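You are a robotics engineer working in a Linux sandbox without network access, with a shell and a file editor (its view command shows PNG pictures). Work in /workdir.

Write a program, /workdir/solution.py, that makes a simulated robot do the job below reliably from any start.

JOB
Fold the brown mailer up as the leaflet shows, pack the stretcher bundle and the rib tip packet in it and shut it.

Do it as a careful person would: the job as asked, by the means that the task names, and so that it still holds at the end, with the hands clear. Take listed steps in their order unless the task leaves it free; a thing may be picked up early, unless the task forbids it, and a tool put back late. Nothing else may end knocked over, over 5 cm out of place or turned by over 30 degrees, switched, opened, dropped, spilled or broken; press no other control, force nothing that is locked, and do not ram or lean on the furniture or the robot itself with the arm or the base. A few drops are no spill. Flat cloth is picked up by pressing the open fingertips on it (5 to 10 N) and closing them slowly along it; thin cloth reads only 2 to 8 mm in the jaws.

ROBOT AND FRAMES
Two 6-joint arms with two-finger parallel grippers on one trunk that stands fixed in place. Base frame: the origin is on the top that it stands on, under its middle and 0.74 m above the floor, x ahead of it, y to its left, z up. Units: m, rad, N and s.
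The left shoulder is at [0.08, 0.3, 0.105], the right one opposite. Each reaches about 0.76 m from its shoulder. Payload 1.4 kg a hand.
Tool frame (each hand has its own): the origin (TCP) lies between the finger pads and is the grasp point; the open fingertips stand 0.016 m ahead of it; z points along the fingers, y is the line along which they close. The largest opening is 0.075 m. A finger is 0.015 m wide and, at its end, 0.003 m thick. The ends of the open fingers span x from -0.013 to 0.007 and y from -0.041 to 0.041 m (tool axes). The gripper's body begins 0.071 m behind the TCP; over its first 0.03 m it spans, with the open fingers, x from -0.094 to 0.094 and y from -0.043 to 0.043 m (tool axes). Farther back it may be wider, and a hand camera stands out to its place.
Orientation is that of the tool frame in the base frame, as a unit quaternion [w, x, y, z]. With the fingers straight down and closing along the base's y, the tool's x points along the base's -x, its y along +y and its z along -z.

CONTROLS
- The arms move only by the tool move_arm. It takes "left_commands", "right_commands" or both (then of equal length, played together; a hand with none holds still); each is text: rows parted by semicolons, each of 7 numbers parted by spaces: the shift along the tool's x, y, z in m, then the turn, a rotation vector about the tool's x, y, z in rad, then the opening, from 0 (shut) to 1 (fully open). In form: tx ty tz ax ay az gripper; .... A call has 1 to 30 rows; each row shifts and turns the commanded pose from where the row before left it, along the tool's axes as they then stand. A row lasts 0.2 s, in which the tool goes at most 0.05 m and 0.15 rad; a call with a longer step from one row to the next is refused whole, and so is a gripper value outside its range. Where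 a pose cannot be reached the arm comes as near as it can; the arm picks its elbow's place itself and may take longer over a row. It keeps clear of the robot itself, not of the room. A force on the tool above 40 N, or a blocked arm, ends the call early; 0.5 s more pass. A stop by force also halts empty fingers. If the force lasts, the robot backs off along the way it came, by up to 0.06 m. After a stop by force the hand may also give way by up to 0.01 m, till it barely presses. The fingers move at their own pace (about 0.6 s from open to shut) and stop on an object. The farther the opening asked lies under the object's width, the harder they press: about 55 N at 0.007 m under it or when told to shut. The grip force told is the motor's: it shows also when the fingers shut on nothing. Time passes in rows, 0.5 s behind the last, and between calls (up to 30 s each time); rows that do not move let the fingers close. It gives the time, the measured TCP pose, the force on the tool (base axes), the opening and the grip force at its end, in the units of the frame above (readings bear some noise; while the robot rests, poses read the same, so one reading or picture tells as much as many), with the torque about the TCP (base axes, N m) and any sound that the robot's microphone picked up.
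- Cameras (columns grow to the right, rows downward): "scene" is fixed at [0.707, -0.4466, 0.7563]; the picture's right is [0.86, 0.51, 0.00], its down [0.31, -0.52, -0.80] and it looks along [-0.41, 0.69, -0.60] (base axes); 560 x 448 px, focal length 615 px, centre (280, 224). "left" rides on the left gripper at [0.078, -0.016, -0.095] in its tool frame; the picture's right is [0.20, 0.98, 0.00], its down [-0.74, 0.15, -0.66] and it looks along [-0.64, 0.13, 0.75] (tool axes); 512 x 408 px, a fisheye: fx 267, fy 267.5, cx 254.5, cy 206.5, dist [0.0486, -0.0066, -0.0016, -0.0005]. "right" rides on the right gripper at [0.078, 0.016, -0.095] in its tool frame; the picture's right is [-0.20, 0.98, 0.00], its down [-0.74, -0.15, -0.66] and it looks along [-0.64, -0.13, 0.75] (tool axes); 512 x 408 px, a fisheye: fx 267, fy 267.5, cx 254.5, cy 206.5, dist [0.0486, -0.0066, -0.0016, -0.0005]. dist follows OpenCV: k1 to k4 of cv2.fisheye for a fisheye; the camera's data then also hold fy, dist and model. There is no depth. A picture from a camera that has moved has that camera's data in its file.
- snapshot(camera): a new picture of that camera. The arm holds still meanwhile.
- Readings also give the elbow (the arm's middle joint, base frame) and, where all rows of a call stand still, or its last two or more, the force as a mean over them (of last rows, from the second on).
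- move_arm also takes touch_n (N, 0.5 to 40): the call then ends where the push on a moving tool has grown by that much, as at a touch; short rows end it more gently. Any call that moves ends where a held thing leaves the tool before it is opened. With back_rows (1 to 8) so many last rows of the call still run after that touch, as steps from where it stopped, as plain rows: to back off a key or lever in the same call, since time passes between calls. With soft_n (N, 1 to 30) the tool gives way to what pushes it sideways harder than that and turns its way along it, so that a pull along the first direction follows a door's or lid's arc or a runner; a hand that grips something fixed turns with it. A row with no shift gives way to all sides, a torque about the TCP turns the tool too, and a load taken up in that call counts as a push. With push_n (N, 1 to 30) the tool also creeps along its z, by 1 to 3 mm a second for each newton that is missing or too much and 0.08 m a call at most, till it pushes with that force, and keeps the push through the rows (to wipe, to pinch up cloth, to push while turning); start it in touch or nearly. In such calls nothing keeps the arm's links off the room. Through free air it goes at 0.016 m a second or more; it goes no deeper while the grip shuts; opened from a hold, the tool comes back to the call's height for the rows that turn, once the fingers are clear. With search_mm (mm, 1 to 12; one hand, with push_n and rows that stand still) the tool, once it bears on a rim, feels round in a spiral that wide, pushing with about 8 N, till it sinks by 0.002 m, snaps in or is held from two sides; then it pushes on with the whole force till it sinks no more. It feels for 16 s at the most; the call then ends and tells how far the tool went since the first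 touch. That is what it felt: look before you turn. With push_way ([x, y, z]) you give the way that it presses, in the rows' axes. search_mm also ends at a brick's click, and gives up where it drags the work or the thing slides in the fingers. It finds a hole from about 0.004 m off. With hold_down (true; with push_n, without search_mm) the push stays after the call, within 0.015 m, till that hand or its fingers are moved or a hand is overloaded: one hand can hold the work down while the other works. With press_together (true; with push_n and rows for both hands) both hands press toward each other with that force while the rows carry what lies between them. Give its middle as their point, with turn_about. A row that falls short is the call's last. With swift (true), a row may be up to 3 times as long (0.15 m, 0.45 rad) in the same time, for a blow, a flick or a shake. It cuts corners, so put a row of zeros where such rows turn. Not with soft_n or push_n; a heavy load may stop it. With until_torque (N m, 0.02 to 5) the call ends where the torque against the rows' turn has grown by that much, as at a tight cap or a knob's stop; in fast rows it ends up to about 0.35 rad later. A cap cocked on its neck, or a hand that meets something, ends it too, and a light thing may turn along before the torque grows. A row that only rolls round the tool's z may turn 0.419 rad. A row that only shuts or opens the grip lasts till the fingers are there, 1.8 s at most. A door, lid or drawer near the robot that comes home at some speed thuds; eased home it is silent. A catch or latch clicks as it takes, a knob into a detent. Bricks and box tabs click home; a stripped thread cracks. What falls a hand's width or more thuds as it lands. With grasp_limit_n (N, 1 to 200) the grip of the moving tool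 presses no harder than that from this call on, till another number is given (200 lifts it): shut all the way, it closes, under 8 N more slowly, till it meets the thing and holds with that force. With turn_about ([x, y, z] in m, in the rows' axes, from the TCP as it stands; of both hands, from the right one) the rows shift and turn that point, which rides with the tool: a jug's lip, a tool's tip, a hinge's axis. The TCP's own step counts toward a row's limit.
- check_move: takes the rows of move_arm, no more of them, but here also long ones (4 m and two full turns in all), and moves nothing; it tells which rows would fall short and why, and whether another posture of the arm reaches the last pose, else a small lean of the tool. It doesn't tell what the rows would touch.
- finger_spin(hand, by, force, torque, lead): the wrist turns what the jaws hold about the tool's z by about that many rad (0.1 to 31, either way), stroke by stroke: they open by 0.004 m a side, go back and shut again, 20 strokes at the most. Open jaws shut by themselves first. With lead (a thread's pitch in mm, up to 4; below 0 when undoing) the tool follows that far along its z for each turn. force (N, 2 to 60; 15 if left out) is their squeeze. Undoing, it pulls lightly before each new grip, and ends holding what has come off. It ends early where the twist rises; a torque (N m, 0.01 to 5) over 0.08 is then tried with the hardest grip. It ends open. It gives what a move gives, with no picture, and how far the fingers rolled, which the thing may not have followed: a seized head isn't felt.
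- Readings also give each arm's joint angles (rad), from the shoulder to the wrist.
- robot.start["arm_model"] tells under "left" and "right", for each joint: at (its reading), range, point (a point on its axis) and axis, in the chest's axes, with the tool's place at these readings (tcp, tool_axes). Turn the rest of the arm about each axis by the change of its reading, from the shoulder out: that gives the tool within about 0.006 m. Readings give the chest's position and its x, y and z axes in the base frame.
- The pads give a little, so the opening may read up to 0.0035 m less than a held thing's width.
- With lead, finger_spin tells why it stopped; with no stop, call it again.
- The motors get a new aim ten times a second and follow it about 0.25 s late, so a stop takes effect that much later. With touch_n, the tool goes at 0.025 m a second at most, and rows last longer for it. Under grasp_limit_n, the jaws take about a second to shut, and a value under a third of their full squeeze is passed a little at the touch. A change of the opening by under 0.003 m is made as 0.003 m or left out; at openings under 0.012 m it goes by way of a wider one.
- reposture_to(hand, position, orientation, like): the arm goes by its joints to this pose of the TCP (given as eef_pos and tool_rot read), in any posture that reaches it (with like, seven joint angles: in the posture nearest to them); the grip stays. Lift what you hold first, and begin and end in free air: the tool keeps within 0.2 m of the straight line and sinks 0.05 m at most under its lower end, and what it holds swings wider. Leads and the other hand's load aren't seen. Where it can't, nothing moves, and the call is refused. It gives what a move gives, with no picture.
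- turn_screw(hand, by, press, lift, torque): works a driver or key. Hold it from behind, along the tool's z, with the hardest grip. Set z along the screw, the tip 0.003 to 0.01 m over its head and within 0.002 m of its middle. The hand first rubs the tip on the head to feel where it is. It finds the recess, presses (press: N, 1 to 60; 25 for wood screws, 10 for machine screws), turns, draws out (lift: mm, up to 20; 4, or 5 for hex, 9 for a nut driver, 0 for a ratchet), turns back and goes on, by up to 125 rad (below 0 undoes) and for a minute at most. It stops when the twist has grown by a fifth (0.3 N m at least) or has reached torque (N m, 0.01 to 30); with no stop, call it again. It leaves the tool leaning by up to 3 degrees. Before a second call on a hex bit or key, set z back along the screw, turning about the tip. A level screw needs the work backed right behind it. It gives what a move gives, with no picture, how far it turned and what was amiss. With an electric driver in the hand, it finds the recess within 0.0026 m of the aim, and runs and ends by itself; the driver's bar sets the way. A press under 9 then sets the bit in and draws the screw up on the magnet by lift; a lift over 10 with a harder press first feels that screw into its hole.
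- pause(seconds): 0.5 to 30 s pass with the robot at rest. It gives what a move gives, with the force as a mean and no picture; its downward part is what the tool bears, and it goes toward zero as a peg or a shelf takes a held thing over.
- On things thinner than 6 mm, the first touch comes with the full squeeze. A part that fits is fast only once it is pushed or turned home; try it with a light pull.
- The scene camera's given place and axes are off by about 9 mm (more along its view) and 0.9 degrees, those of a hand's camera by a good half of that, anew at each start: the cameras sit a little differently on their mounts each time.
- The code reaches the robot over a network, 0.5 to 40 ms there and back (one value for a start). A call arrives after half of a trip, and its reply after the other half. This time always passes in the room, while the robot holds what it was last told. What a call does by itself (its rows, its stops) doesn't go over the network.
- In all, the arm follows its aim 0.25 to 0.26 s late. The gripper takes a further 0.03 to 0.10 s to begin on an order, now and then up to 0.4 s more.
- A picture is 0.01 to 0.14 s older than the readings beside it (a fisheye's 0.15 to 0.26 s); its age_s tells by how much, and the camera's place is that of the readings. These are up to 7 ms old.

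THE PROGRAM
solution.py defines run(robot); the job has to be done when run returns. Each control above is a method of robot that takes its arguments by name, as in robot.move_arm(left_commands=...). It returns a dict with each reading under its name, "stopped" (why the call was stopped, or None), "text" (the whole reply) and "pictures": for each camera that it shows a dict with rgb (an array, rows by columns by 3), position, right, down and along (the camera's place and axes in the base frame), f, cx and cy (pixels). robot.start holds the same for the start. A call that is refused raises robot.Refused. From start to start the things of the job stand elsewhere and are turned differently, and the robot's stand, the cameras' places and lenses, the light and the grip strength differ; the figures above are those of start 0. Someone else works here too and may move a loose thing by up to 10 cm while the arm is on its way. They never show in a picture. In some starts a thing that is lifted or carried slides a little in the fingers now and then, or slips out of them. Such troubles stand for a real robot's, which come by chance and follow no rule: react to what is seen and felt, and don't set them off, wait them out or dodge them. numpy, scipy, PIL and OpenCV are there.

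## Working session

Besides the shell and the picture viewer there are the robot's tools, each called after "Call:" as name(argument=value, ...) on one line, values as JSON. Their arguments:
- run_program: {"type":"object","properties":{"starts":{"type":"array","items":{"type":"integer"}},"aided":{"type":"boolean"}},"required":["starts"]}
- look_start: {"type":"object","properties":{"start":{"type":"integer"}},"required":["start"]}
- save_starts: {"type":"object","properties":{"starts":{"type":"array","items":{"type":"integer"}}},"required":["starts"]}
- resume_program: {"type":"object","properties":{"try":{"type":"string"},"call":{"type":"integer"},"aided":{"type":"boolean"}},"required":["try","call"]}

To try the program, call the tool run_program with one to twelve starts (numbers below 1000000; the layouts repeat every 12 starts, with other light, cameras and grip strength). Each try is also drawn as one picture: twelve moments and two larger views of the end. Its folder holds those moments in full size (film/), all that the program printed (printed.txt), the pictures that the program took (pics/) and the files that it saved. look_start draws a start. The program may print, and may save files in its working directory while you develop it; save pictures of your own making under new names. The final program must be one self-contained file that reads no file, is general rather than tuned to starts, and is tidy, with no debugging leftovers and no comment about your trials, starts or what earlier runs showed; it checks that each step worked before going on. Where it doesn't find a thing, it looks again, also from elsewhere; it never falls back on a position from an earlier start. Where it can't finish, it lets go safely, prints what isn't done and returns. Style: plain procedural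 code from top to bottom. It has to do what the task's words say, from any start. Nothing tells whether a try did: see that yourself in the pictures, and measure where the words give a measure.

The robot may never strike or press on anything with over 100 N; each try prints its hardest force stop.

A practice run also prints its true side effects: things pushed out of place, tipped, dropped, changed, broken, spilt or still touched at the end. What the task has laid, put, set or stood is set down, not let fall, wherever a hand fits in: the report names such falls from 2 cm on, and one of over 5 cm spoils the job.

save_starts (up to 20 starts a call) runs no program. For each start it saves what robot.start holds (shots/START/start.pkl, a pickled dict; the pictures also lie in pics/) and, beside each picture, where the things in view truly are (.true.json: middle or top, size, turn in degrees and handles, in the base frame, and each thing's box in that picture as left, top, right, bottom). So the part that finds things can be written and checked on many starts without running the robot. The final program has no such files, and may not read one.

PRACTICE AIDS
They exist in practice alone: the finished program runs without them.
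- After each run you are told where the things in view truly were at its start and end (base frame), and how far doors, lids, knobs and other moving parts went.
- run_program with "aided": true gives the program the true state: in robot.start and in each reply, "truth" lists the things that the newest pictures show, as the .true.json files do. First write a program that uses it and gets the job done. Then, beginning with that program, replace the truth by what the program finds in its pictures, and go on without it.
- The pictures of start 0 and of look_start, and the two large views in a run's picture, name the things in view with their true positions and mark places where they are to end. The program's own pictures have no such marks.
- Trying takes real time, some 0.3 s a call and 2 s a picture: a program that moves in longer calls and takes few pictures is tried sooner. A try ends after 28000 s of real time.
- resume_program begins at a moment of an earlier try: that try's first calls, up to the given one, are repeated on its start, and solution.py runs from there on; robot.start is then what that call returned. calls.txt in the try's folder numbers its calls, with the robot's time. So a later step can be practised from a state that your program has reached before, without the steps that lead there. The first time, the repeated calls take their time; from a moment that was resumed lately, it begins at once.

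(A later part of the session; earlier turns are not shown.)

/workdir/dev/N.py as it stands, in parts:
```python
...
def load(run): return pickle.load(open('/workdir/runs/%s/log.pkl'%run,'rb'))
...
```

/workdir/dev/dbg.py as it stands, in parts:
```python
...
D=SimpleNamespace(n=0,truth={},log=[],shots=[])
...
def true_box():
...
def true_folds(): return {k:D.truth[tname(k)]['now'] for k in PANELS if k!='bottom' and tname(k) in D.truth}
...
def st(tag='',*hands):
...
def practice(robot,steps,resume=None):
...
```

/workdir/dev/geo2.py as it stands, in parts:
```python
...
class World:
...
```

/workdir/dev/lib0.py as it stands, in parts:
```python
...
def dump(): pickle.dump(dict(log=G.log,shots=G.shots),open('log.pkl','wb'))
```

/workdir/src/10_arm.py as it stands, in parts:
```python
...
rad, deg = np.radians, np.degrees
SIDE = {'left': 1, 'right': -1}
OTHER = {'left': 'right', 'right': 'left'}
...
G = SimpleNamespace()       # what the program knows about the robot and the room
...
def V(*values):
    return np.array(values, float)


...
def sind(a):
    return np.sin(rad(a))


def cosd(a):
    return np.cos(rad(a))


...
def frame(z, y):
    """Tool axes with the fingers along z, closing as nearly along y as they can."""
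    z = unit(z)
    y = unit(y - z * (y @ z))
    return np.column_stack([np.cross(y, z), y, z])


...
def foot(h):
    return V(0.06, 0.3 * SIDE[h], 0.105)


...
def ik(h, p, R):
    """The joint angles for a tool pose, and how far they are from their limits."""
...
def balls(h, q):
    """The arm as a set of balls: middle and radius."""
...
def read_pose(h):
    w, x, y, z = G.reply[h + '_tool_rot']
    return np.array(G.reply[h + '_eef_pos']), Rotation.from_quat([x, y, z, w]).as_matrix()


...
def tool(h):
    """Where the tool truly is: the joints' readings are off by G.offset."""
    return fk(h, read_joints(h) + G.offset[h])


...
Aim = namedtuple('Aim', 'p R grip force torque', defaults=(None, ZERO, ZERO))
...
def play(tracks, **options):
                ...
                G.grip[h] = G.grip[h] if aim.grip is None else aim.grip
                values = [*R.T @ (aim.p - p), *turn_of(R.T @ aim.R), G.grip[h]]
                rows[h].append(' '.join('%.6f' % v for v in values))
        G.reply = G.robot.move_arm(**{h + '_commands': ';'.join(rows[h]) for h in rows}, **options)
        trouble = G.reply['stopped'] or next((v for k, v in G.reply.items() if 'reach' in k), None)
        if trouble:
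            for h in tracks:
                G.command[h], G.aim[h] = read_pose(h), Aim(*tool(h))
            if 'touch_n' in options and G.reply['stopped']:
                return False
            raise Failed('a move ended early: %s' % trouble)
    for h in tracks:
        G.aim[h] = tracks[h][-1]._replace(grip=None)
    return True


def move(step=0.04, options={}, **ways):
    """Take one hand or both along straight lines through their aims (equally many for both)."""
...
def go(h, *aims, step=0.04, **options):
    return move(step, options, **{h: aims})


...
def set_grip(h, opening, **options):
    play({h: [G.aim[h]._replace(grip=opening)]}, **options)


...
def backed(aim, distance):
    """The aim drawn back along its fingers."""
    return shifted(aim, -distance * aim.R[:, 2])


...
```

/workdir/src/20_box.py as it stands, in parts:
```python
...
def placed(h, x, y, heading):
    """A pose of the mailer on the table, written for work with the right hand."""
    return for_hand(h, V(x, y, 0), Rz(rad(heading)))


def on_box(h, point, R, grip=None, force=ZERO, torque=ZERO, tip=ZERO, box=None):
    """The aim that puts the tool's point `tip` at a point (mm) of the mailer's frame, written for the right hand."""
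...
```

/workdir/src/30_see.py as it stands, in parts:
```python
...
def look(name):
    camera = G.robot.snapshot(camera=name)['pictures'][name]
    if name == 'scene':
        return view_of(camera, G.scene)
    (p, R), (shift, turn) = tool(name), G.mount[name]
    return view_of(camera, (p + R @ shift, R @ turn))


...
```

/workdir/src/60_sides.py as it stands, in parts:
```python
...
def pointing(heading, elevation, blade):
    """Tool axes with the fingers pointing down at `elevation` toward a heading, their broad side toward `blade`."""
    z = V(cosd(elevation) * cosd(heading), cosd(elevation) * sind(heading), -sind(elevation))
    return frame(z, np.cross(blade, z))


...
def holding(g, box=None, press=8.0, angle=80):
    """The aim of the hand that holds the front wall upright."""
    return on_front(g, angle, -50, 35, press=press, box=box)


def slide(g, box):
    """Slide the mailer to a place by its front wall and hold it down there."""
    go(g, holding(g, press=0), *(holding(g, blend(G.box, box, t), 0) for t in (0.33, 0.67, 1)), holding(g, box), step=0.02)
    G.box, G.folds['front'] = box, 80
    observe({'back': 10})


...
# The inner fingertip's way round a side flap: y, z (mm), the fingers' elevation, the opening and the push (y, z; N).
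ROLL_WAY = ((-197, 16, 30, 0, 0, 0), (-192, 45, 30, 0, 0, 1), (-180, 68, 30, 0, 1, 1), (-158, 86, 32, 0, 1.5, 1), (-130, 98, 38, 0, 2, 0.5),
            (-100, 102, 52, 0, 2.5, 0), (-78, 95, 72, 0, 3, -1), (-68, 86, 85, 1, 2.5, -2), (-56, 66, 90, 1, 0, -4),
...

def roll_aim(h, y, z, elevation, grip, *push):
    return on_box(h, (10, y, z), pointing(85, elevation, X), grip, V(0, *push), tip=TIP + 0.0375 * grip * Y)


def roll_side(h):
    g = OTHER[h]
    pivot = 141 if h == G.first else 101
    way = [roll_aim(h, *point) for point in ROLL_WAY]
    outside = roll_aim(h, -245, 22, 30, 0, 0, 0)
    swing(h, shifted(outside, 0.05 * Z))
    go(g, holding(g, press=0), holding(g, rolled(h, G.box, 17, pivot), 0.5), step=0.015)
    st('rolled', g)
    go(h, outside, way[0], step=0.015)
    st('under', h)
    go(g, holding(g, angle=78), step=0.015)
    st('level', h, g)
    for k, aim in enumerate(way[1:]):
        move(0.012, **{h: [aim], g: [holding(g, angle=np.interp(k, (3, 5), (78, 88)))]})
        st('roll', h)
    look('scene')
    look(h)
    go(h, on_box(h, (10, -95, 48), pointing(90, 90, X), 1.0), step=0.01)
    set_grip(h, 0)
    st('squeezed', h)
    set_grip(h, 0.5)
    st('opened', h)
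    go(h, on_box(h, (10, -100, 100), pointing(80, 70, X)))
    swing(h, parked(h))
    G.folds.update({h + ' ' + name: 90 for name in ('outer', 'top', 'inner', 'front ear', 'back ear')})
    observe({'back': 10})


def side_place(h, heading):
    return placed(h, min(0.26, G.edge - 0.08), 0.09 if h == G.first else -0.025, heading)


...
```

Call:
resume_program(try="024_start5", call=138, aided=true)

```text
start 5: the program ran to its end; ended at 377 s after 40 calls; force stops 0; side effects: spares box front is still touched; picture: runs/026_start5/film.png
truly, at the start (base frame, m): brown mailer middle [0.166, 0.118, 0.002], turned 87.0 degrees; stretcher bundle middle [0.071, 0.634, 0.018], turned 77.0 degrees; brown mailer inside top [0.162, 0.118, 0.003], turned 87.0 degrees; rib tip packet middle [0.034, 0.496, 0.019], turned -12.0 degrees; brown mailer right front ear middle [0.258, 0.234, 0.002], turned to -0.0 degrees (shut 90.0, open 0.0); brown mailer right inner wall middle [0.178, 0.319, 0.002], turned to 0.0 degrees (shut 90.0, open 0.0); brown mailer right wall top middle [0.176, 0.285, 0.002], turned to 0.0 degrees (shut 90.0, open 0.0); brown mailer right outer wall middle [0.174, 0.25, 0.002], turned to -0.0 degrees (shut 90.0, open 0.0); brown mailer front wall middle [0.251, 0.113, 0.002], turned to 0.0 degrees (shut 90.0, open 0.0); brown mailer right back ear middle [0.09, 0.244, 0.002], turned to 0.0 degrees (shut 90.0, open 0.0); brown mailer left inner wall middle [0.154, -0.084, 0.002], turned to 0.0 degrees (shut 90.0, open 0.0); brown mailer left front ear middle [0.243, -0.008, 0.002], turned to -0.0 degrees (shut 90.0, open 0.0); brown mailer left wall top middle [0.156, -0.049, 0.002], turned to 0.0 degrees (shut 90.0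, open 0.0); brown mailer back wall middle [0.081, 0.123, 0.002], turned to -0.0 degrees (shut 90.0, open 0.0); brown mailer left outer wall middle [0.158, -0.015, 0.002], turned to -0.0 degrees (shut 90.0, open 0.0); brown mailer right lid wing middle [0.004, 0.24, 0.002], turned to 0.0 degrees (shut 90.0, open 0.0)
truly, at the end (base frame, m): brown mailer middle [0.241, 0.075, 0.002], turned 103.0 degrees; stretcher bundle middle [0.071, 0.634, 0.018], turned 77.0 degrees; brown mailer inside top [0.237, 0.074, 0.003], turned 103.0 degrees; brown mailer front wall middle [0.294, 0.087, 0.033], turned to 88.2 degrees (shut 90.0, open 0.0); brown mailer right front ear middle [0.269, 0.206, 0.032], turned to -6.2 degrees (shut 90.0, open 0.0); brown mailer right outer wall middle [0.21, 0.204, 0.002], turned to 0.7 degrees (shut 90.0, open 0.0); brown mailer back wall middle [0.174, 0.059, 0.03], turned to 62.1 degrees (shut 90.0, open 0.0); brown mailer right back ear middle [0.146, 0.177, 0.028], turned to -1.1 degrees (shut 90.0, open 0.0); brown mailer left front ear middle [0.294, -0.015, 0.032], turned to 83.9 degrees (shut 90.0, open 0.0); brown mailer right inner wall middle [0.194, 0.271, 0.004], turned to 1.3 degrees (shut 90.0, open 0.0); brown mailer lid middle [0.135, 0.05, 0.103], turned to -0.7 degrees (shut 90.0, open 0.0); brown mailer right lid wing middle [0.109, 0.159, 0.103], turned to -1.3 degrees (shut 90.0, open 0.0); brown mailer left back ear middle [0.218, -0.034, 0.039], turned to 82.5 degrees (shut 90.0, open 0.0); brown mailer left outer wall middle [0.269, -0.046, 0.024], turned to 44.1 degrees (shut 90.0, open 0.0); brown mailer left wall top middle [0.275, -0.069, 0.048], turned to 14.6 degrees (shut 90.0, open 0.0); brown mailer left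 inner wall middle [0.279, -0.087, 0.077], turned to -0.8 degrees (shut 90.0, open 0.0)
truly, parts that move: brown mailer right front ear turns from 90 (shut) to 0 (open) degrees: -0 at the start, -6.3 to -0 on the way, -6.2 at the end; brown mailer right inner wall turns from 90 (shut) to 0 (open) degrees: 0 at the start, 0 to 3.4 on the way, 1.3 at the end; brown mailer right wall top turns from 90 (shut) to 0 (open) degrees: 0 at the start, 0 to 1.2 on the way, 1.2 at the end; brown mailer right outer wall turns from 90 (shut) to 0 (open) degrees: -0 at the start, -0 to 2.6 on the way, 0.7 at the end; brown mailer front wall turns from 90 (shut) to 0 (open) degrees: 0 at the start, 0 to 92.8 on the way, 88.2 at the end; brown mailer right back ear turns from 90 (shut) to 0 (open) degrees: 0 at the start, -1.3 to 0 on the way, -1.1 at the end; brown mailer left inner wall turns from 90 (shut) to 0 (open) degrees: 0 at the start, -2.3 to 12.7 on the way, -0.8 at the end; brown mailer left front ear turns from 90 (shut) to 0 (open) degrees: -0 at the start, -6.1 to 159.7 on the way, 83.9 at the end
3
151 at ear box 231,83,2 th 27 |fw=83 bw=70 Lfe=-6 Rfe=84 | r tip [ -90 -127   23] err [ 3 -3  4] 1deg w0.0
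152 ear box 233,85,0 th 28 |fw=83 bw=84 Lfe=-6 Rfe=84 Rbe=79 | r tip [ -41 -104   21] err [-4 -3 -2] 1deg w0.0
153 ear box 232,85,0 th 28 |fw=83 bw=62 Lfe=-6 Rfe=84 Rbe=162 | r tip [-52 -65  19] err [-5 -1 -2] 1deg w0.0
   see: err [3 0 3] [-1 -1  1] 
155 == be done box 232,85,0 th 28 |fw=83 bw=62 Lfe=-6 Rfe=84 Rbe=82
   see: err [1 1 0] [0 0 1] 
159 rolled box 230,82,38 th 14 pitch -0 roll -14 |fw=81 bw=62 Lfe=-6 Low=3 Liw=3 Rfe=84 Rbe=82 | l tip [59 48 36] err [ 3 -2  2] 1deg w2.4
160 under box 230,82,38 th 14 pitch -0 roll -14 |fw=81 bw=62 Lfe=-6 Low=2 Liw=3 Rfe=84 Rbe=82 | r tip [  10 -187  -72] err [ 3 -1 -4] 1deg w0.0
161 level box 230,79,0 th 13 |fw=80 bw=62 Lfe=-6 Rfe=84 Rbe=82 Row=12 Rwt=8 Riw=7 | r tip [  12 -196   13] err [ 3 -2 -3] 1deg w0.0 | l tip [59 48 35] err [1 2 3] 2deg w2.4
162 roll box 230,79,0 th 13 |fw=79 bw=62 Lfe=-6 Rfe=84 Rbe=82 Row=21 Rwt=9 Riw=8 | r tip [  11 -192   39] err [ 0 -3 -6] 1deg w0.0
163 roll box 230,79,0 th 13 |fw=79 bw=62 Lfe=-6 Rfe=84 Rbe=82 Row=36 Rwt=8 Riw=7 | r tip [  11 -179   64] err [ 0 -1 -4] 0deg w0.0
164 roll box 230,79,0 th 13 |fw=79 bw=62 Lfe=-6 Rfe=84 Rbe=82 Row=54 Rwt=7 Riw=6 | r tip [   8 -154   85] err [-2  1 -1] 2deg w0.0
165 roll box 230,79,0 th 13 |fw=79 bw=62 Lfe=-6 Rfe=85 Rbe=82 Row=73 Rwt=7 Riw=6 | r tip [   9 -124   97] err [-1  3 -1] 2deg w0.0
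166 roll box 230,78,0 th 13 |fw=83 bw=62 Lfe=-6 Rfe=90 Rbe=90 Row=90 Rwt=6 Riw=5 | r tip [  9 -93 105] err [-1  3  3] 2deg w0.0
167 roll box 230,78,0 th 13 |fw=88 bw=62 Lfe=-6 Rfe=90 Rbe=91 Row=90 Rwt=29 Riw=13 | r tip [  9 -70  98] err [0 3 2] 2deg w0.0
168 roll box 230,78,0 th 13 |fw=88 bw=62 Lfe=-6 Rfe=87 Rbe=82 Row=64 Rwt=19 | r tip [ 12 -92  82] err [ 2  9 -1] 2deg w74.5
169 roll box 230,78,0 th 13 |fw=88 bw=62 Lfe=-6 Rfe=87 Rbe=82 Row=64 Rwt=20 Riw=2 | r tip [ 11 -93  61] err [ 2 -3 -5] 1deg w74.5
170 roll box 230,78,0 th 13 |fw=88 bw=62 Lfe=-6 Rfe=85 Rbe=82 Row=53 Rwt=30 Riw=6 | r tip [  10 -103   38] err [  0 -11   1] 3deg w74.9
174 squeezed box 230,78,0 th 13 |fw=88 bw=62 Lfe=-6 Rfe=90 Rbe=90 Row=90 Rwt=8 Riw=-2 | r tip [ 12 -96  51] err [ 4 -4 18] 2deg w4.6
175 opened box 230,78,0 th 13 |fw=88 bw=62 Lfe=-6 Rfe=88 Rbe=82 Row=76 Rwt=14 | r tip [ 13 -97  53] err [ 5 -6 20] 2deg w37.8
   see: err [ 5 -6  0] [0 0 2] fw-6 bw+4 Rfe+6 Rbe+8 Row+46 Rwt+75 Riw+91
178 == side done box 230,78,0 th 13 |fw=88 bw=62 Lfe=-6 Rfe=84 Rbe=82 Row=44 Rwt=15
```

```bash
cd /workdir && python3 - <<'E'
s=open('src/60_sides.py').read()
a=s.index("ROLL_WAY = "); b=s.index("def roll_aim")
s=s[:a]+'''ROLL_WAY = ((-197, 18, 30, 0, 0, 0), (-180, 68, 30, 0, 1, 1), (-158, 86, 32, 0, 1, 1), (-130, 98, 38, 0, 1.5, 0.5),
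            (-100, 102, 52, 0, 2, 0), (-78, 93, 72, 0, 2.5, -1), (-66, 78, 88, 0, 2, -2), (-64, 72, 90, 0, 1.5, -3),
            (-64, 72, 90, 0.25, 1.5, -3), (-64, 72, 90, 0.5, 1.5, -3), (-64, 72, 90, 0.75, 1.5, -3),
            (-63, 70, 90, 0.9, 1.5, -3), (-62, 52, 90, 0.9, 0, -3), (-65, 42, 90, 0.7, 0, -3), (-72, 35, 90, 0.5, 0, -2),
            (-82, 32, 90, 0.3, 0, -2))


'''+s[b:]
s=s.replace("return on_box(h, (10, y, z), pointing(85, elevation, X)","return on_box(h, (4, y, z), pointing(np.interp(elevation, (50, 90), (85, 90)), elevation, X)")
a=s.index("    for k, aim in enumerate(way[1:]):"); b=s.index("    st('squeezed', h)")
s=s[:a]+'''    go(h, *way[1:4], step=0.015)
    st('roll', h)
    move(0.012, **{h: way[4:6], g: [holding(g, angle=84), holding(g, angle=88)]})
    st('roll', h)
    for part in (way[6:8], way[8:12], way[12:13], way[13:14], way[14:15], way[15:]):
        go(h, *part, step=0.01)
        st('roll', h)
    go(h, roll_aim(h, -97, 32, 90, 0, 0, -2))
    set_grip(h, 0)
'''+s[b:]
s=s.replace("""    st('squeezed', h)
""","""    st('squeezed', h)
    look('scene')
    look(h)
""")
open('src/60_sides.py','w').write(s)
E
cat > dev/x1.py <<'E'
def side(): slide(OTHER[G.first],side_place(G.first,14)); roll_side(G.first)
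def run(robot): practice(robot,[side],'026_start5/s155')
E
dev/mk dev/x1.py
```

```text
(no output)
```

Call:
resume_program(try="026_start5", call=155, aided=true)

```text
start 5: the program ran to its end; ended at 370 s after 14 calls; force stops 0; side effects: spares box front is still touched; spares box left side is still touched; spares box left inner is still touched; picture: runs/027_start5/film.png
truly, at the start (base frame, m): brown mailer middle [0.166, 0.118, 0.002], turned 87.0 degrees; stretcher bundle middle [0.071, 0.634, 0.018], turned 77.0 degrees; brown mailer inside top [0.162, 0.118, 0.003], turned 87.0 degrees; rib tip packet middle [0.034, 0.496, 0.019], turned -12.0 degrees; brown mailer right front ear middle [0.258, 0.234, 0.002], turned to -0.0 degrees (shut 90.0, open 0.0); brown mailer right inner wall middle [0.178, 0.319, 0.002], turned to 0.0 degrees (shut 90.0, open 0.0); brown mailer right wall top middle [0.176, 0.285, 0.002], turned to 0.0 degrees (shut 90.0, open 0.0); brown mailer right outer wall middle [0.174, 0.25, 0.002], turned to -0.0 degrees (shut 90.0, open 0.0); brown mailer front wall middle [0.251, 0.113, 0.002], turned to 0.0 degrees (shut 90.0, open 0.0); brown mailer right back ear middle [0.09, 0.244, 0.002], turned to 0.0 degrees (shut 90.0, open 0.0); brown mailer left inner wall middle [0.154, -0.084, 0.002], turned to 0.0 degrees (shut 90.0, open 0.0); brown mailer left front ear middle [0.243, -0.008, 0.002], turned to -0.0 degrees (shut 90.0, open 0.0); brown mailer left wall top middle [0.156, -0.049, 0.002], turned to 0.0 degrees (shut 90.0, open 0.0); brown mailer back wall middle [0.081, 0.123, 0.002], turned to -0.0 degrees (shut 90.0, open 0.0); brown mailer left outer wall middle [0.158, -0.015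, 0.002], turned to -0.0 degrees (shut 90.0, open 0.0); brown mailer right lid wing middle [0.004, 0.24, 0.002], turned to 0.0 degrees (shut 90.0, open 0.0)
truly, at the end (base frame, m): brown mailer middle [0.239, 0.074, 0.002], turned 103.0 degrees; stretcher bundle middle [0.071, 0.634, 0.018], turned 77.0 degrees; brown mailer inside top [0.235, 0.073, 0.003], turned 103.0 degrees; brown mailer left wall top middle [0.262, -0.022, 0.067], turned to 47.3 degrees (shut 90.0, open 0.0); brown mailer left inner wall middle [0.258, -0.004, 0.043], turned to 101.4 degrees (shut 90.0, open 0.0); brown mailer left outer wall middle [0.263, -0.024, 0.033], turned to 89.0 degrees (shut 90.0, open 0.0); brown mailer left back ear middle [0.216, -0.032, 0.039], turned to 89.4 degrees (shut 90.0, open 0.0); brown mailer front wall middle [0.293, 0.087, 0.033], turned to 87.9 degrees (shut 90.0, open 0.0); brown mailer right front ear middle [0.268, 0.205, 0.032], turned to -6.2 degrees (shut 90.0, open 0.0); brown mailer right outer wall middle [0.209, 0.203, 0.002], turned to 0.7 degrees (shut 90.0, open 0.0); brown mailer back wall middle [0.172, 0.059, 0.03], turned to 62.2 degrees (shut 90.0, open 0.0); brown mailer left lid wing middle [0.16, -0.06, 0.104], turned to 0.5 degrees (shut 90.0, open 0.0); brown mailer right wall top middle [0.201, 0.237, 0.002], turned to 1.2 degrees (shut 90.0, open 0.0); brown mailer right back ear middle [0.145, 0.177, 0.028], turned to -1.1 degrees (shut 90.0, open 0.0); brown mailer lid middle [0.134, 0.049, 0.103], turned to -0.7 degrees (shut 90.0, open 0.0); brown mailer right inner wall middle [0.193, 0.27, 0.004], turned to 1.3 degrees (shut 90.0, open 0.0)
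truly, parts that move: brown mailer right front ear turns from 90 (shut) to 0 (open) degrees: -0 at the start, -6.3 to -0 on the way, -6.2 at the end; brown mailer right inner wall turns from 90 (shut) to 0 (open) degrees: 0 at the start, 0 to 3.4 on the way, 1.3 at the end; brown mailer right wall top turns from 90 (shut) to 0 (open) degrees: 0 at the start, 0 to 1.2 on the way, 1.2 at the end; brown mailer right outer wall turns from 90 (shut) to 0 (open) degrees: -0 at the start, -0 to 2.6 on the way, 0.7 at the end; brown mailer front wall turns from 90 (shut) to 0 (open) degrees: 0 at the start, 0 to 92.8 on the way, 87.9 at the end; brown mailer right back ear turns from 90 (shut) to 0 (open) degrees: 0 at the start, -1.3 to 0 on the way, -1.1 at the end; brown mailer left inner wall turns from 90 (shut) to 0 (open) degrees: 0 at the start, 0 to 101.4 on the way, 101.4 at the end; brown mailer left front ear turns from 90 (shut) to 0 (open) degrees: -0 at the start, -6.1 to 159.7 on the way, 89.4 at the end
   see: err [1 2 0] [0 0 0] 
159 rolled box 228,81,37 th 14 pitch -0 roll -14 |fw=81 bw=62 Lfe=-6 Low=3 Liw=3 Rfe=84 Rbe=82 | l tip [60 49 37] err [ 3 -2  1] 1deg w2.4
160 under box 228,81,37 th 14 pitch -0 roll -14 |fw=81 bw=62 Lfe=-6 Low=2 Liw=3 Rfe=84 Rbe=82 | r tip [   5 -188  -69] err [ 3 -2 -4] 1deg w0.0
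161 level box 228,79,0 th 13 |fw=79 bw=62 Lfe=-6 Rfe=84 Rbe=82 Row=13 Rwt=8 Riw=8 | r tip [   8 -197   14] err [ 2 -2 -3] 1deg w0.0 | l tip [59 47 34] err [1 1 3] 2deg w2.4
162 roll box 228,78,0 th 13 |fw=79 bw=62 Lfe=-6 Rfe=85 Rbe=82 Row=72 Rwt=7 Riw=6 | r tip [   1 -126   96] err [-4  1 -2] 2deg w0.0
163 roll box 228,78,0 th 13 |fw=88 bw=62 Lfe=-6 Rfe=90 Rbe=91 Row=90 Rwt=28 Riw=13 | r tip [  3 -73  97] err [-1  2  3] 1deg w0.0
164 roll box 228,78,0 th 13 |fw=88 bw=62 Lfe=-6 Rfe=90 Rbe=95 Row=90 Rwt=62 Riw=17 | r tip [  3 -57  74] err [-1  3  2] 1deg w0.0
165 roll box 228,78,0 th 13 |fw=88 bw=62 Lfe=-6 Rfe=89 Rbe=94 Row=88 Rwt=73 Riw=19 | r tip [  4 -80  66] err [-1 13 -4] 1deg w67.2
166 roll box 228,78,0 th 13 |fw=88 bw=62 Lfe=-6 Rfe=89 Rbe=90 Row=87 Rwt=65 Riw=45 | r tip [  3 -83  51] err [-1  9 -1] 1deg w67.2
167 roll box 228,77,0 th 13 |fw=88 bw=62 Lfe=-6 Rfe=89 Rbe=87 Row=86 Rwt=62 Riw=55 | r tip [  3 -81  47] err [-1  5  5] 2deg w52.2
168 roll box 228,77,0 th 13 |fw=88 bw=62 Lfe=-6 Rfe=89 Rbe=92 Row=89 Rwt=59 Riw=71 | r tip [  3 -83  42] err [-1  3  7] 1deg w37.8
  ! 169 stopped stopped in row 1 (right hand): the held thing left the tool; the commanded pose is now the measured one
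^^
  File "solution.py", line 1075, in side
    def side(): slide(OTHER[G.first],side_place(G.first,14)); roll_side(G.first)
                                                              ~~~~~~~~~^^^^^^^^^
  File "solution.py", line 980, in roll_side
    go(h, *part, step=0.01)
    ~~^^^^^^^^^^^^^^^^^^^^^
  File "solution.py", line 245, in go
    return move(step, options, **{h: aims})
  File "solution.py", line 241, in move
    return play(tracks, **options)
  File "solution.py", line 226, in play
    raise Failed('a move ended early: %s' % trouble)
<run_path>.Failed: a move ended early: stopped in row 1 (right hand): the held thing left the tool; the commanded pose is now the measured one

169 FAILED box 228,77,0 th 13 |fw=88 bw=62 Lfe=-6 Rfe=89 Rbe=89 Row=89 Rwt=47 Riw=101 | l tip [54 47 37] err [ 1 -1  5] 1deg w2.4 | r tip [  3 -89  43] err [0 0 0] 0deg w23.4
```

```bash
cd /workdir && python3 - <<'E'
s=open('src/10_arm.py').read()
s=s.replace("""            if 'touch_n' in options and G.reply['stopped']:
                return False
""","""            if 'left the tool' in trouble or 'touch_n' in options and G.reply['stopped']:
                return False
""")
open('src/10_arm.py','w').write(s)
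E
cat > dev/x1.py <<'E'
def squeeze():
    h='right'
    go(h, roll_aim(h, -95, 36, 90, 0.25, 0, -2), step=0.005); st('a',h)
    go(h, roll_aim(h, -94, 32, 90, 0.2, 0, -4), step=0.005); st('b',h)
    set_grip(h,0); st('squeezed',h); print(G.reply['text'][-300:])
    look('scene'); look(h)
    go(h, roll_aim(h, -92, 36, 90, 0, 0, -15), step=0.005); st('pushed',h)
    go(h, roll_aim(h, -92, 38, 90, 0, 0, 0), step=0.005); st('eased',h)
    set_grip(h,0.5); st('opened',h)
def run(robot):
    import pickle
    d=pickle.load(open('/workdir/runs/027_start5/log.pkl','rb')); s=d['shots'][-1]['state']; e=d['log'][-1]
    s.update(n=e['n'],truth=e['truth'],reply=e['r']); G.__dict__.update(s)
    s['command']=dict(e['command'],right=read_pose('right')); s['aim']={'left':tuple(holding('left',true_box_from(e),angle=88)),'right':tuple(Aim(*tool('right')))}; s['grip']={'left':0,'right':0.3}
    pickle.dump(s,open('/workdir/runs/027_start5/s169.pkl','wb'))
    practice(robot,[squeeze],'027_start5/s169')
def true_box_from(e):
    D.truth=e['truth']; G.box=true_box(); return G.box
E
cd dev && python3 - <<'E'
from N import *
d=pickle.load(open('/workdir/runs/027_start5/log.pkl','rb')); s=d['shots'][-1]['state']; e=d['log'][-1]
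s.update(reply=e['r']); G.__dict__.update(s); D.truth=e['truth']; s['box']=G.box=true_box()
s['command']=dict(e['command'],right=read_pose('right')); s['aim']={'left':tuple(holding('left',angle=88)),'right':tuple(Aim(*tool('right')))}; s['grip']={'left':0,'right':0.3}
s.update(n=e['n'],truth=e['truth']); print(e['n'])
pickle.dump(s,open('/workdir/runs/027_start5/s169.pkl','wb'))
E
cd .. && python3 - <<'E'
s=open('dev/x1.py').read(); s=s[:s.index('def run')]+"def run(robot): practice(robot,[squeeze],'027_start5/s169')\n"; open('dev/x1.py','w').write(s)
E
dev/mk dev/x1.py; tail -3 runs/027_start5/calls.txt | cut -c1-150
```

```text
169
167 367.1 s move_arm
168 368.3 s move_arm
169 369.7 s move_arm
```

Call:
resume_program(try="027_start5", call=169, aided=true)

```text
start 5: the program ran to its end; ended at 377 s after 8 calls; force stops 0; side effects: spares box front is still touched; spares box left inner is still touched; picture: runs/028_start5/film.png
truly, at the start (base frame, m): brown mailer middle [0.166, 0.118, 0.002], turned 87.0 degrees; stretcher bundle middle [0.071, 0.634, 0.018], turned 77.0 degrees; brown mailer inside top [0.162, 0.118, 0.003], turned 87.0 degrees; rib tip packet middle [0.034, 0.496, 0.019], turned -12.0 degrees; brown mailer right front ear middle [0.258, 0.234, 0.002], turned to -0.0 degrees (shut 90.0, open 0.0); brown mailer right inner wall middle [0.178, 0.319, 0.002], turned to 0.0 degrees (shut 90.0, open 0.0); brown mailer right wall top middle [0.176, 0.285, 0.002], turned to 0.0 degrees (shut 90.0, open 0.0); brown mailer right outer wall middle [0.174, 0.25, 0.002], turned to -0.0 degrees (shut 90.0, open 0.0); brown mailer front wall middle [0.251, 0.113, 0.002], turned to 0.0 degrees (shut 90.0, open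 0.0); brown mailer right back ear middle [0.09, 0.244, 0.002], turned to 0.0 degrees (shut 90.0, open 0.0); brown mailer left inner wall middle [0.154, -0.084, 0.002], turned to 0.0 degrees (shut 90.0, open 0.0); brown mailer left front ear middle [0.243, -0.008, 0.002], turned to -0.0 degrees (shut 90.0, open 0.0); brown mailer left wall top middle [0.156, -0.049, 0.002], turned to 0.0 degrees (shut 90.0, open 0.0); brown mailer back wall middle [0.081, 0.123, 0.002], turned to -0.0 degrees (shut 90.0, open 0.0); brown mailer left outer wall middle [0.158, -0.015, 0.002], turned to -0.0 degrees (shut 90.0, open 0.0); brown mailer right lid wing middle [0.004, 0.24, 0.002], turned to 0.0 degrees (shut 90.0, open 0.0)
truly, at the end (base frame, m): brown mailer middle [0.239, 0.074, 0.002], turned 103.0 degrees; stretcher bundle middle [0.071, 0.634, 0.018], turned 77.0 degrees; brown mailer inside top [0.236, 0.073, 0.003], turned 103.0 degrees; brown mailer left wall top middle [0.263, -0.025, 0.067], turned to 43.5 degrees (shut 90.0, open 0.0); brown mailer left inner wall middle [0.257, 0.0, 0.048], turned to 92.5 degrees (shut 90.0, open 0.0); brown mailer left outer wall middle [0.263, -0.025, 0.033], turned to 87.2 degrees (shut 90.0, open 0.0); brown mailer left front ear middle [0.292, -0.014, 0.032], turned to 89.2 degrees (shut 90.0, open 0.0); brown mailer left back ear middle [0.217, -0.032, 0.039], turned to 88.0 degrees (shut 90.0, open 0.0); brown mailer front wall middle [0.293, 0.087, 0.033], turned to 88.1 degrees (shut 90.0, open 0.0); brown mailer right front ear middle [0.267, 0.205, 0.032], turned to -6.2 degrees (shut 90.0, open 0.0); brown mailer right outer wall middle [0.209, 0.203, 0.002], turned to 0.7 degrees (shut 90.0, open 0.0); brown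 mailer left lid wing middle [0.161, -0.06, 0.104], turned to 0.5 degrees (shut 90.0, open 0.0); brown mailer back wall middle [0.173, 0.058, 0.03], turned to 62.8 degrees (shut 90.0, open 0.0); brown mailer right wall top middle [0.201, 0.237, 0.002], turned to 1.2 degrees (shut 90.0, open 0.0); brown mailer right back ear middle [0.145, 0.176, 0.028], turned to -1.1 degrees (shut 90.0, open 0.0); brown mailer lid middle [0.135, 0.049, 0.104], turned to -0.7 degrees (shut 90.0, open 0.0)
truly, parts that move: brown mailer right front ear turns from 90 (shut) to 0 (open) degrees: -0 at the start, -6.2 to -0 on the way, -6.2 at the end; brown mailer right inner wall turns from 90 (shut) to 0 (open) degrees: 0 at the start, 0 to 3.4 on the way, 1.3 at the end; brown mailer right wall top turns from 90 (shut) to 0 (open) degrees: 0 at the start, 0 to 8 on the way, 1.2 at the end; brown mailer right outer wall turns from 90 (shut) to 0 (open) degrees: -0 at the start, -0 to 2.6 on the way, 0.7 at the end; brown mailer front wall turns from 90 (shut) to 0 (open) degrees: 0 at the start, 0 to 88.1 on the way, 88.1 at the end; brown mailer right back ear turns from 90 (shut) to 0 (open) degrees: 0 at the start, -1.2 to 0 on the way, -1.1 at the end; brown mailer left inner wall turns from 90 (shut) to 0 (open) degrees: 0 at the start, 0 to 117.1 on the way, 92.5 at the end; brown mailer left front ear turns from 90 (shut) to 0 (open) degrees: -0 at the start, -0 to 90.1 on the way, 89.2 at the end
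170 a box 228,77,0 th 13 |fw=88 bw=62 Lfe=-6 Rfe=89 Rbe=89 Row=89 Rwt=45 Riw=108 | r tip [  4 -93  42] err [ 0 11  6] 2deg w19.9
171 b box 228,77,0 th 13 |fw=88 bw=62 Lfe=-6 Rfe=89 Rbe=89 Row=89 Rwt=44 Riw=111 | r tip [  4 -93  42] err [ 0  8 10] 2deg w18.2
172 squeezed box 228,77,0 th 13 |fw=88 bw=62 Lfe=-6 Rfe=90 Rbe=90 Row=90 Rwt=43 Riw=116 | r tip [  4 -93  42] err [ 0  8 10] 2deg w15.7
ght_gripper_force: 51.7
right_joint angles: [0.883, 0.41, 0.0, 1.566, 1.1, 1.58, 0.686]
right_elbow: [0.1391, -0.203, 0.347]
right joints allow a turn about the tool's z of: [1.396, -2.793]
chest position: [-0.0001, -0.0, 0.1051]
chest axes: [[1.0, 0.0, 0.0001], [0.0, 1.0, 0.0], [-0.0001, 0.0, 1.0]]
175 pushed box 228,77,0 th 13 |fw=88 bw=63 Lfe=-6 Rfe=90 Rbe=90 Row=90 Rwt=44 Riw=117 | r tip [  3 -92  41] err [-1  0  5] 1deg w15.0
176 eased box 228,77,0 th 13 |fw=88 bw=63 Lfe=-6 Rfe=90 Rbe=90 Row=90 Rwt=44 Riw=117 | r tip [  3 -92  42] err [-1  0  4] 1deg w15.0
177 opened box 228,77,0 th 13 |fw=88 bw=63 Lfe=-6 Rfe=89 Rbe=88 Row=87 Rwt=44 Riw=92 | r tip [  5 -90  44] err [1 2 6] 1deg w37.4
177 == squeeze done box 228,77,0 th 13 |fw=88 bw=63 Lfe=-6 Rfe=89 Rbe=88 Row=87 Rwt=44 Riw=92
```

```bash
cd /workdir && grep -h "fold\|alone\|down" runs/021_start5/printed.txt runs/023_start5/printed.txt runs/024_start5/printed.txt | cut -c1-200; grep -h "fw=1[2-9]" runs/01[45]_start5/printed.txt | cut -c1-220 | head; cd dev; python3 - <<'E'
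from N import *
import json
d=load('024_start5')
e=[e for e in d['log'] if e['n']<=130][-1]
print(e['truth']['brown mailer back wall'])
for e in d['log']:
    if 118<e['n']<133: D.truth=e['truth']; print(e['n'],np.round(e['r']['right_contact_force'],1),np.round(e['r']['right_moment'],2),round(true_folds()['back']))
E
```

```text
100 fold box 258,144,2 th -41 tilt 0 |fw=37 | r tip [79 63 21] err [ 3 -3 -1] 2deg w2.4
101 fold box 283,140,6 th -11 tilt 11 |fw=107 bw=-4 l=-2 | r tip [42 67 32] err [13 -4  0] 2deg w2.4
102 fold box 290,143,5 th -4 tilt 4 |fw=145 bw=4 Lfe=-16 Rfe=-16 | r tip [11 64 30] err [13 -7 13] 4deg w2.8
107 == fold_front done box 272,151,2 th 1 tilt 0 |fw=80 Lfe=-6 Rfe=-6?
119 down box 278,135,4 th 7 pitch 10 roll 1 |fw=92 bw=41 Lfe=-6 Lwt=6? Liw=4? Rfe=-6 Rbe=3 Rlw=3 | r tip [ -87 -113   28] err [-2  6 12] 3deg w2.1 | l tip [50 -3 33] err [ 5  9 -2] 2deg w2.4
123 alone box 276,130,0 th 7 |fw=80 bw=52 Lfe=-6? Lwt=6? Rfe=-6 Rbe=3 Rlw=3 | r tip [ -83 -111   34] err [-3  3  3] 1deg w2.1
124 fold box 273,129,0 th 6 |fw=80 bw=97 Lfe=-6? Lwt=6? Rfe=-6 Rbe=2 Rlw=2 | r tip [ -50 -113   39] err [-2  1  2] 1deg w2.1
126 fold box 270,129,7 th 9 pitch 10 roll 3 |fw=80 bw=138 Lfe=-6? Lwt=6? Rfe=-6 Rbe=-3 | r tip [ -27 -111   23] err [0 1 9] 1deg w2.1
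133 == fold_back done box 268,132,0 th 10 |fw=80 bw=71 Lfe=-6 Rfe=-6?
119 down box 277,135,4 th 7 pitch 9 roll 2 |fw=91 bw=42 Lfe=-6 Lwt=6? Liw=5? Rfe=-6 Rbe=3 Rlw=3 | r tip [ -86 -113   30] err [-1  5 10] 2deg w2.1 | l tip [52 -3 33] err [ 5  9 -2] 2deg w2.4
123 alone box 275,132,0 th 7 |fw=80 bw=52 Lfe=-6? Lwt=6? Rfe=-6 Rbe=2 Rlw=2 | r tip [ -82 -113   34] err [-3  3  3] 1deg w2.1
124 fold box 273,131,0 th 8 |fw=80 bw=97 Lfe=-6? Lwt=6? Rfe=-6 | r tip [ -52 -113   39] err [0 1 2] 1deg w2.1
126 fold box 274,130,4 th 8 pitch 9 roll 1 |fw=80 bw=142 l=-2 Lfe=-6? Lwt=6? Rfe=-6 Rbe=-13 Rlw=-8 | r tip [ -26 -110   22] err [2 2 8] 2deg w2.1
133 == fold_back done box 270,132,0 th 9 |fw=80 bw=74 Lfe=-6 Rfe=-6?
8 pinched r tip [ 76.1 -14.7  12.9] F [-2.3, 0.1, 0.0] box [0.245, 0.088, 0.002] 87.0 0 fw=19 lfe=7
6 top125 r tip [43.2 19.8 46.9] F [-0.4, -0.6, 7.6] box [0.256, 0.11, 0.002] 81.0 0 fw=124 lfe=2 lwt=1
12 top125 r tip [47.1  9.2 38.5] F [0.4, 0.5, 5.8] box [0.257, 0.107, 0.002] 87.0 0 fw=125 lfe=1 lwt=1
13 waited r tip [47.3  9.4 38.2] F [-0.8, -1.4, 6.5] box [0.258, 0.108, 0.002] 87.0 0 fw=125 lfe=1 lwt=1
19 top150 r tip [38.7 10.6 42.1] F [-0.4, 1.0, 10.0] box [0.266, 0.116, 0.009] 89.0 8 bw=8 fw=143 lbe=1 lfe=-11 low=1 lwt=1 rfe=-11
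{'name': 'brown mailer back wall', 'centre': [0.219, 0.119, 0.032], 'moves': 'turns', 'axis': [-0.16, 0.99, 0.0], 'pivot': [0.228, 0.121, 0.002], 'now': 73.8, 'shut_open': [90.0, 0.0], 'n': 130}
119 [-2.4 -6.1  9.4] [-0.16 -0.29 -0.03] 42
120 [-3.7 -3.4 10.1] [ 0.03 -0.42 -0.16] 44
121 [-2.2  0.2  5.3] [ 0.24 -0.45 -0.04] 52
122 [-2.9 -2.4  7.1] [ 0.14 -0.42 -0.03] 52
123 [-2.5 -1.5  7.1] [ 0.23 -0.38  0.04] 52
124 [-1.2  0.5  6.8] [ 0.22 -0.2   0.  ] 97
126 [-5.2 -1.5 12.4] [ 0.25 -0.32  0.05] 142
128 [3.3 1.8 0.2] [0.21 0.09 0.07] 85
129 [ 1.2 -1.6 -0.2] [ 0.06 -0.02  0.06] 77
130 [-0.2  2.7 -3.5] [ 0.01  0.   -0.09] 74
131 [-3.1  5.1 -3.7] [-0.05 -0.08  0.02] 74
132 [-3.2  4.8 -3.4] [-0.01 -0.06  0.04] 74
```

```bash
cd /workdir
cd dev && cat > v4.py <<'E'
from geo2 import *
w=World(); G.offset={h:np.zeros(6) for h in SIDE}; G.first='right'
def ear(angle,lean,flip=1):
    up, outward = V(-cosd(angle), 0, sind(angle)), V(-sind(angle), 0, -cosd(angle))
    R = frame(sind(lean) * Y - cosd(lean) * up, flip*outward)
    return on_box('right', V(-54, -97, 1.5) + 46 * up - 23 * Y, R, 0.0)
def rad_foot(a):
    q,m=ik('right',a.p,a.R); b=balls('right',q)[4:]; return np.linalg.norm(b[:,:2]-foot('right')[:2],axis=1).min(), deg(m)
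G.box=placed('right',0.27,0.125,8); print('ref',[np.round(rad_foot(ear(a,57)),3) for a in (0,30,62,92)])
for lean,flip in ((57,1),(75,1),(40,-1)):
  print('lean',lean,flip)
  for x in (0.255,0.29):
    for y in (-0.04,-0.01,0.04,0.1):
        s=''
        for th in (-5,5,15,25,35):
            G.box=placed('right',x,y,th); r=np.array([rad_foot(ear(a,lean,flip)) for a in (62,92)]+[rad_foot(backed(ear(62,lean,flip),0.04))]).min(0)
            s+=' | %d: %3d %3d'%(th,1000*r[0],r[1])
        print(x,y,s)
E
python3 v4.py
```

```text
ref [array([  0.087, -64.358]), array([ 0.097, -1.768]), array([ 0.141, 14.701]), array([ 0.221, 35.78 ])]
lean 57 1
0.255 -0.04  | -5:   9  -2 | 5:  40 -12 | 15: 121 -33 | 25: 155 -45 | 35: 191 -53
0.255 -0.01  | -5:  13  -4 | 5:  35   3 | 15:  97  -7 | 25: 164 -30 | 35: 200 -43
0.255 0.04  | -5:  23   1 | 5:  33   2 | 15:  90   9 | 25: 155   1 | 35: 220 -22
0.255 0.1  | -5:  82   8 | 5:  76   7 | 15: 103  12 | 25: 161  21 | 35: 227   5
0.29 -0.04  | -5:  15   1 | 5:  79  -2 | 15: 154 -27 | 25: 189 -41 | 35: 224 -51
0.29 -0.01  | -5:   9   1 | 5:  71   6 | 15: 136  -6 | 25: 197 -28 | 35: 234 -43
0.29 0.04  | -5:  40   3 | 5:  66   6 | 15: 129  15 | 25: 194  -1 | 35: 251 -25
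0.29 0.1  | -5:  92   9 | 5:  98  11 | 15: 135  18 | 25: 198  26 | 35: 265   0
lean 75 1
0.255 -0.04  | -5:   3 -59 | 5:  96 -57 | 15: 134 -57 | 25: 171 -57 | 35: 208 -51
0.255 -0.01  | -5:   5 -16 | 5:  63 -45 | 15: 141 -60 | 25: 181 -56 | 35: 216 -57
0.255 0.04  | -5:   6 -14 | 5:  49  -7 | 15: 116 -16 | 25: 197 -50 | 35: 237 -60
0.255 0.1  | -5:  42  -9 | 5:  61  -5 | 15: 116   6 | 25: 186   0 | 35: 266 -43
0.29 -0.04  | -5:  39 -42 | 5: 130 -59 | 15: 169 -57 | 25: 205 -58 | 35: 242 -52
0.29 -0.01  | -5:  29  -9 | 5: 104 -35 | 15: 174 -57 | 25: 214 -57 | 35: 249 -57
0.29 0.04  | -5:  24  -8 | 5:  85   0 | 15: 160 -19 | 25: 229 -51 | 35: 268 -59
0.29 0.1  | -5:  61  -6 | 5:  91   0 | 15: 154  13 | 25: 230 -10 | 35: 296 -47
lean 40 -1
0.255 -0.04  | -5:   5   0 | 5:  72   5 | 15: 114  15 | 25: 133  26 | 35: 162  18
0.255 -0.01  | -5:  11 -10 | 5:  58   2 | 15: 122  12 | 25: 149  25 | 35: 174  21
0.255 0.04  | -5:  20 -27 | 5:  46  -1 | 15: 108  10 | 25: 176  22 | 35: 202  27
0.255 0.1  | -5:  78 -35 | 5:  79 -14 | 15: 117   4 | 25: 176  22 | 35: 243  32
0.29 -0.04  | -5:  41   0 | 5: 105   9 | 15: 142  22 | 25: 165  24 | 35: 196  15
0.29 -0.01  | -5:  24   0 | 5:  92   7 | 15: 157  19 | 25: 178  27 | 35: 206  17
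0.29 0.04  | -5:  42 -16 | 5:  81   5 | 15: 145  16 | 25: 208  30 | 35: 230  22
0.29 0.1  | -5:  89 -27 | 5: 105  -8 | 15: 150   9 | 25: 211  26 | 35: 268  27
```

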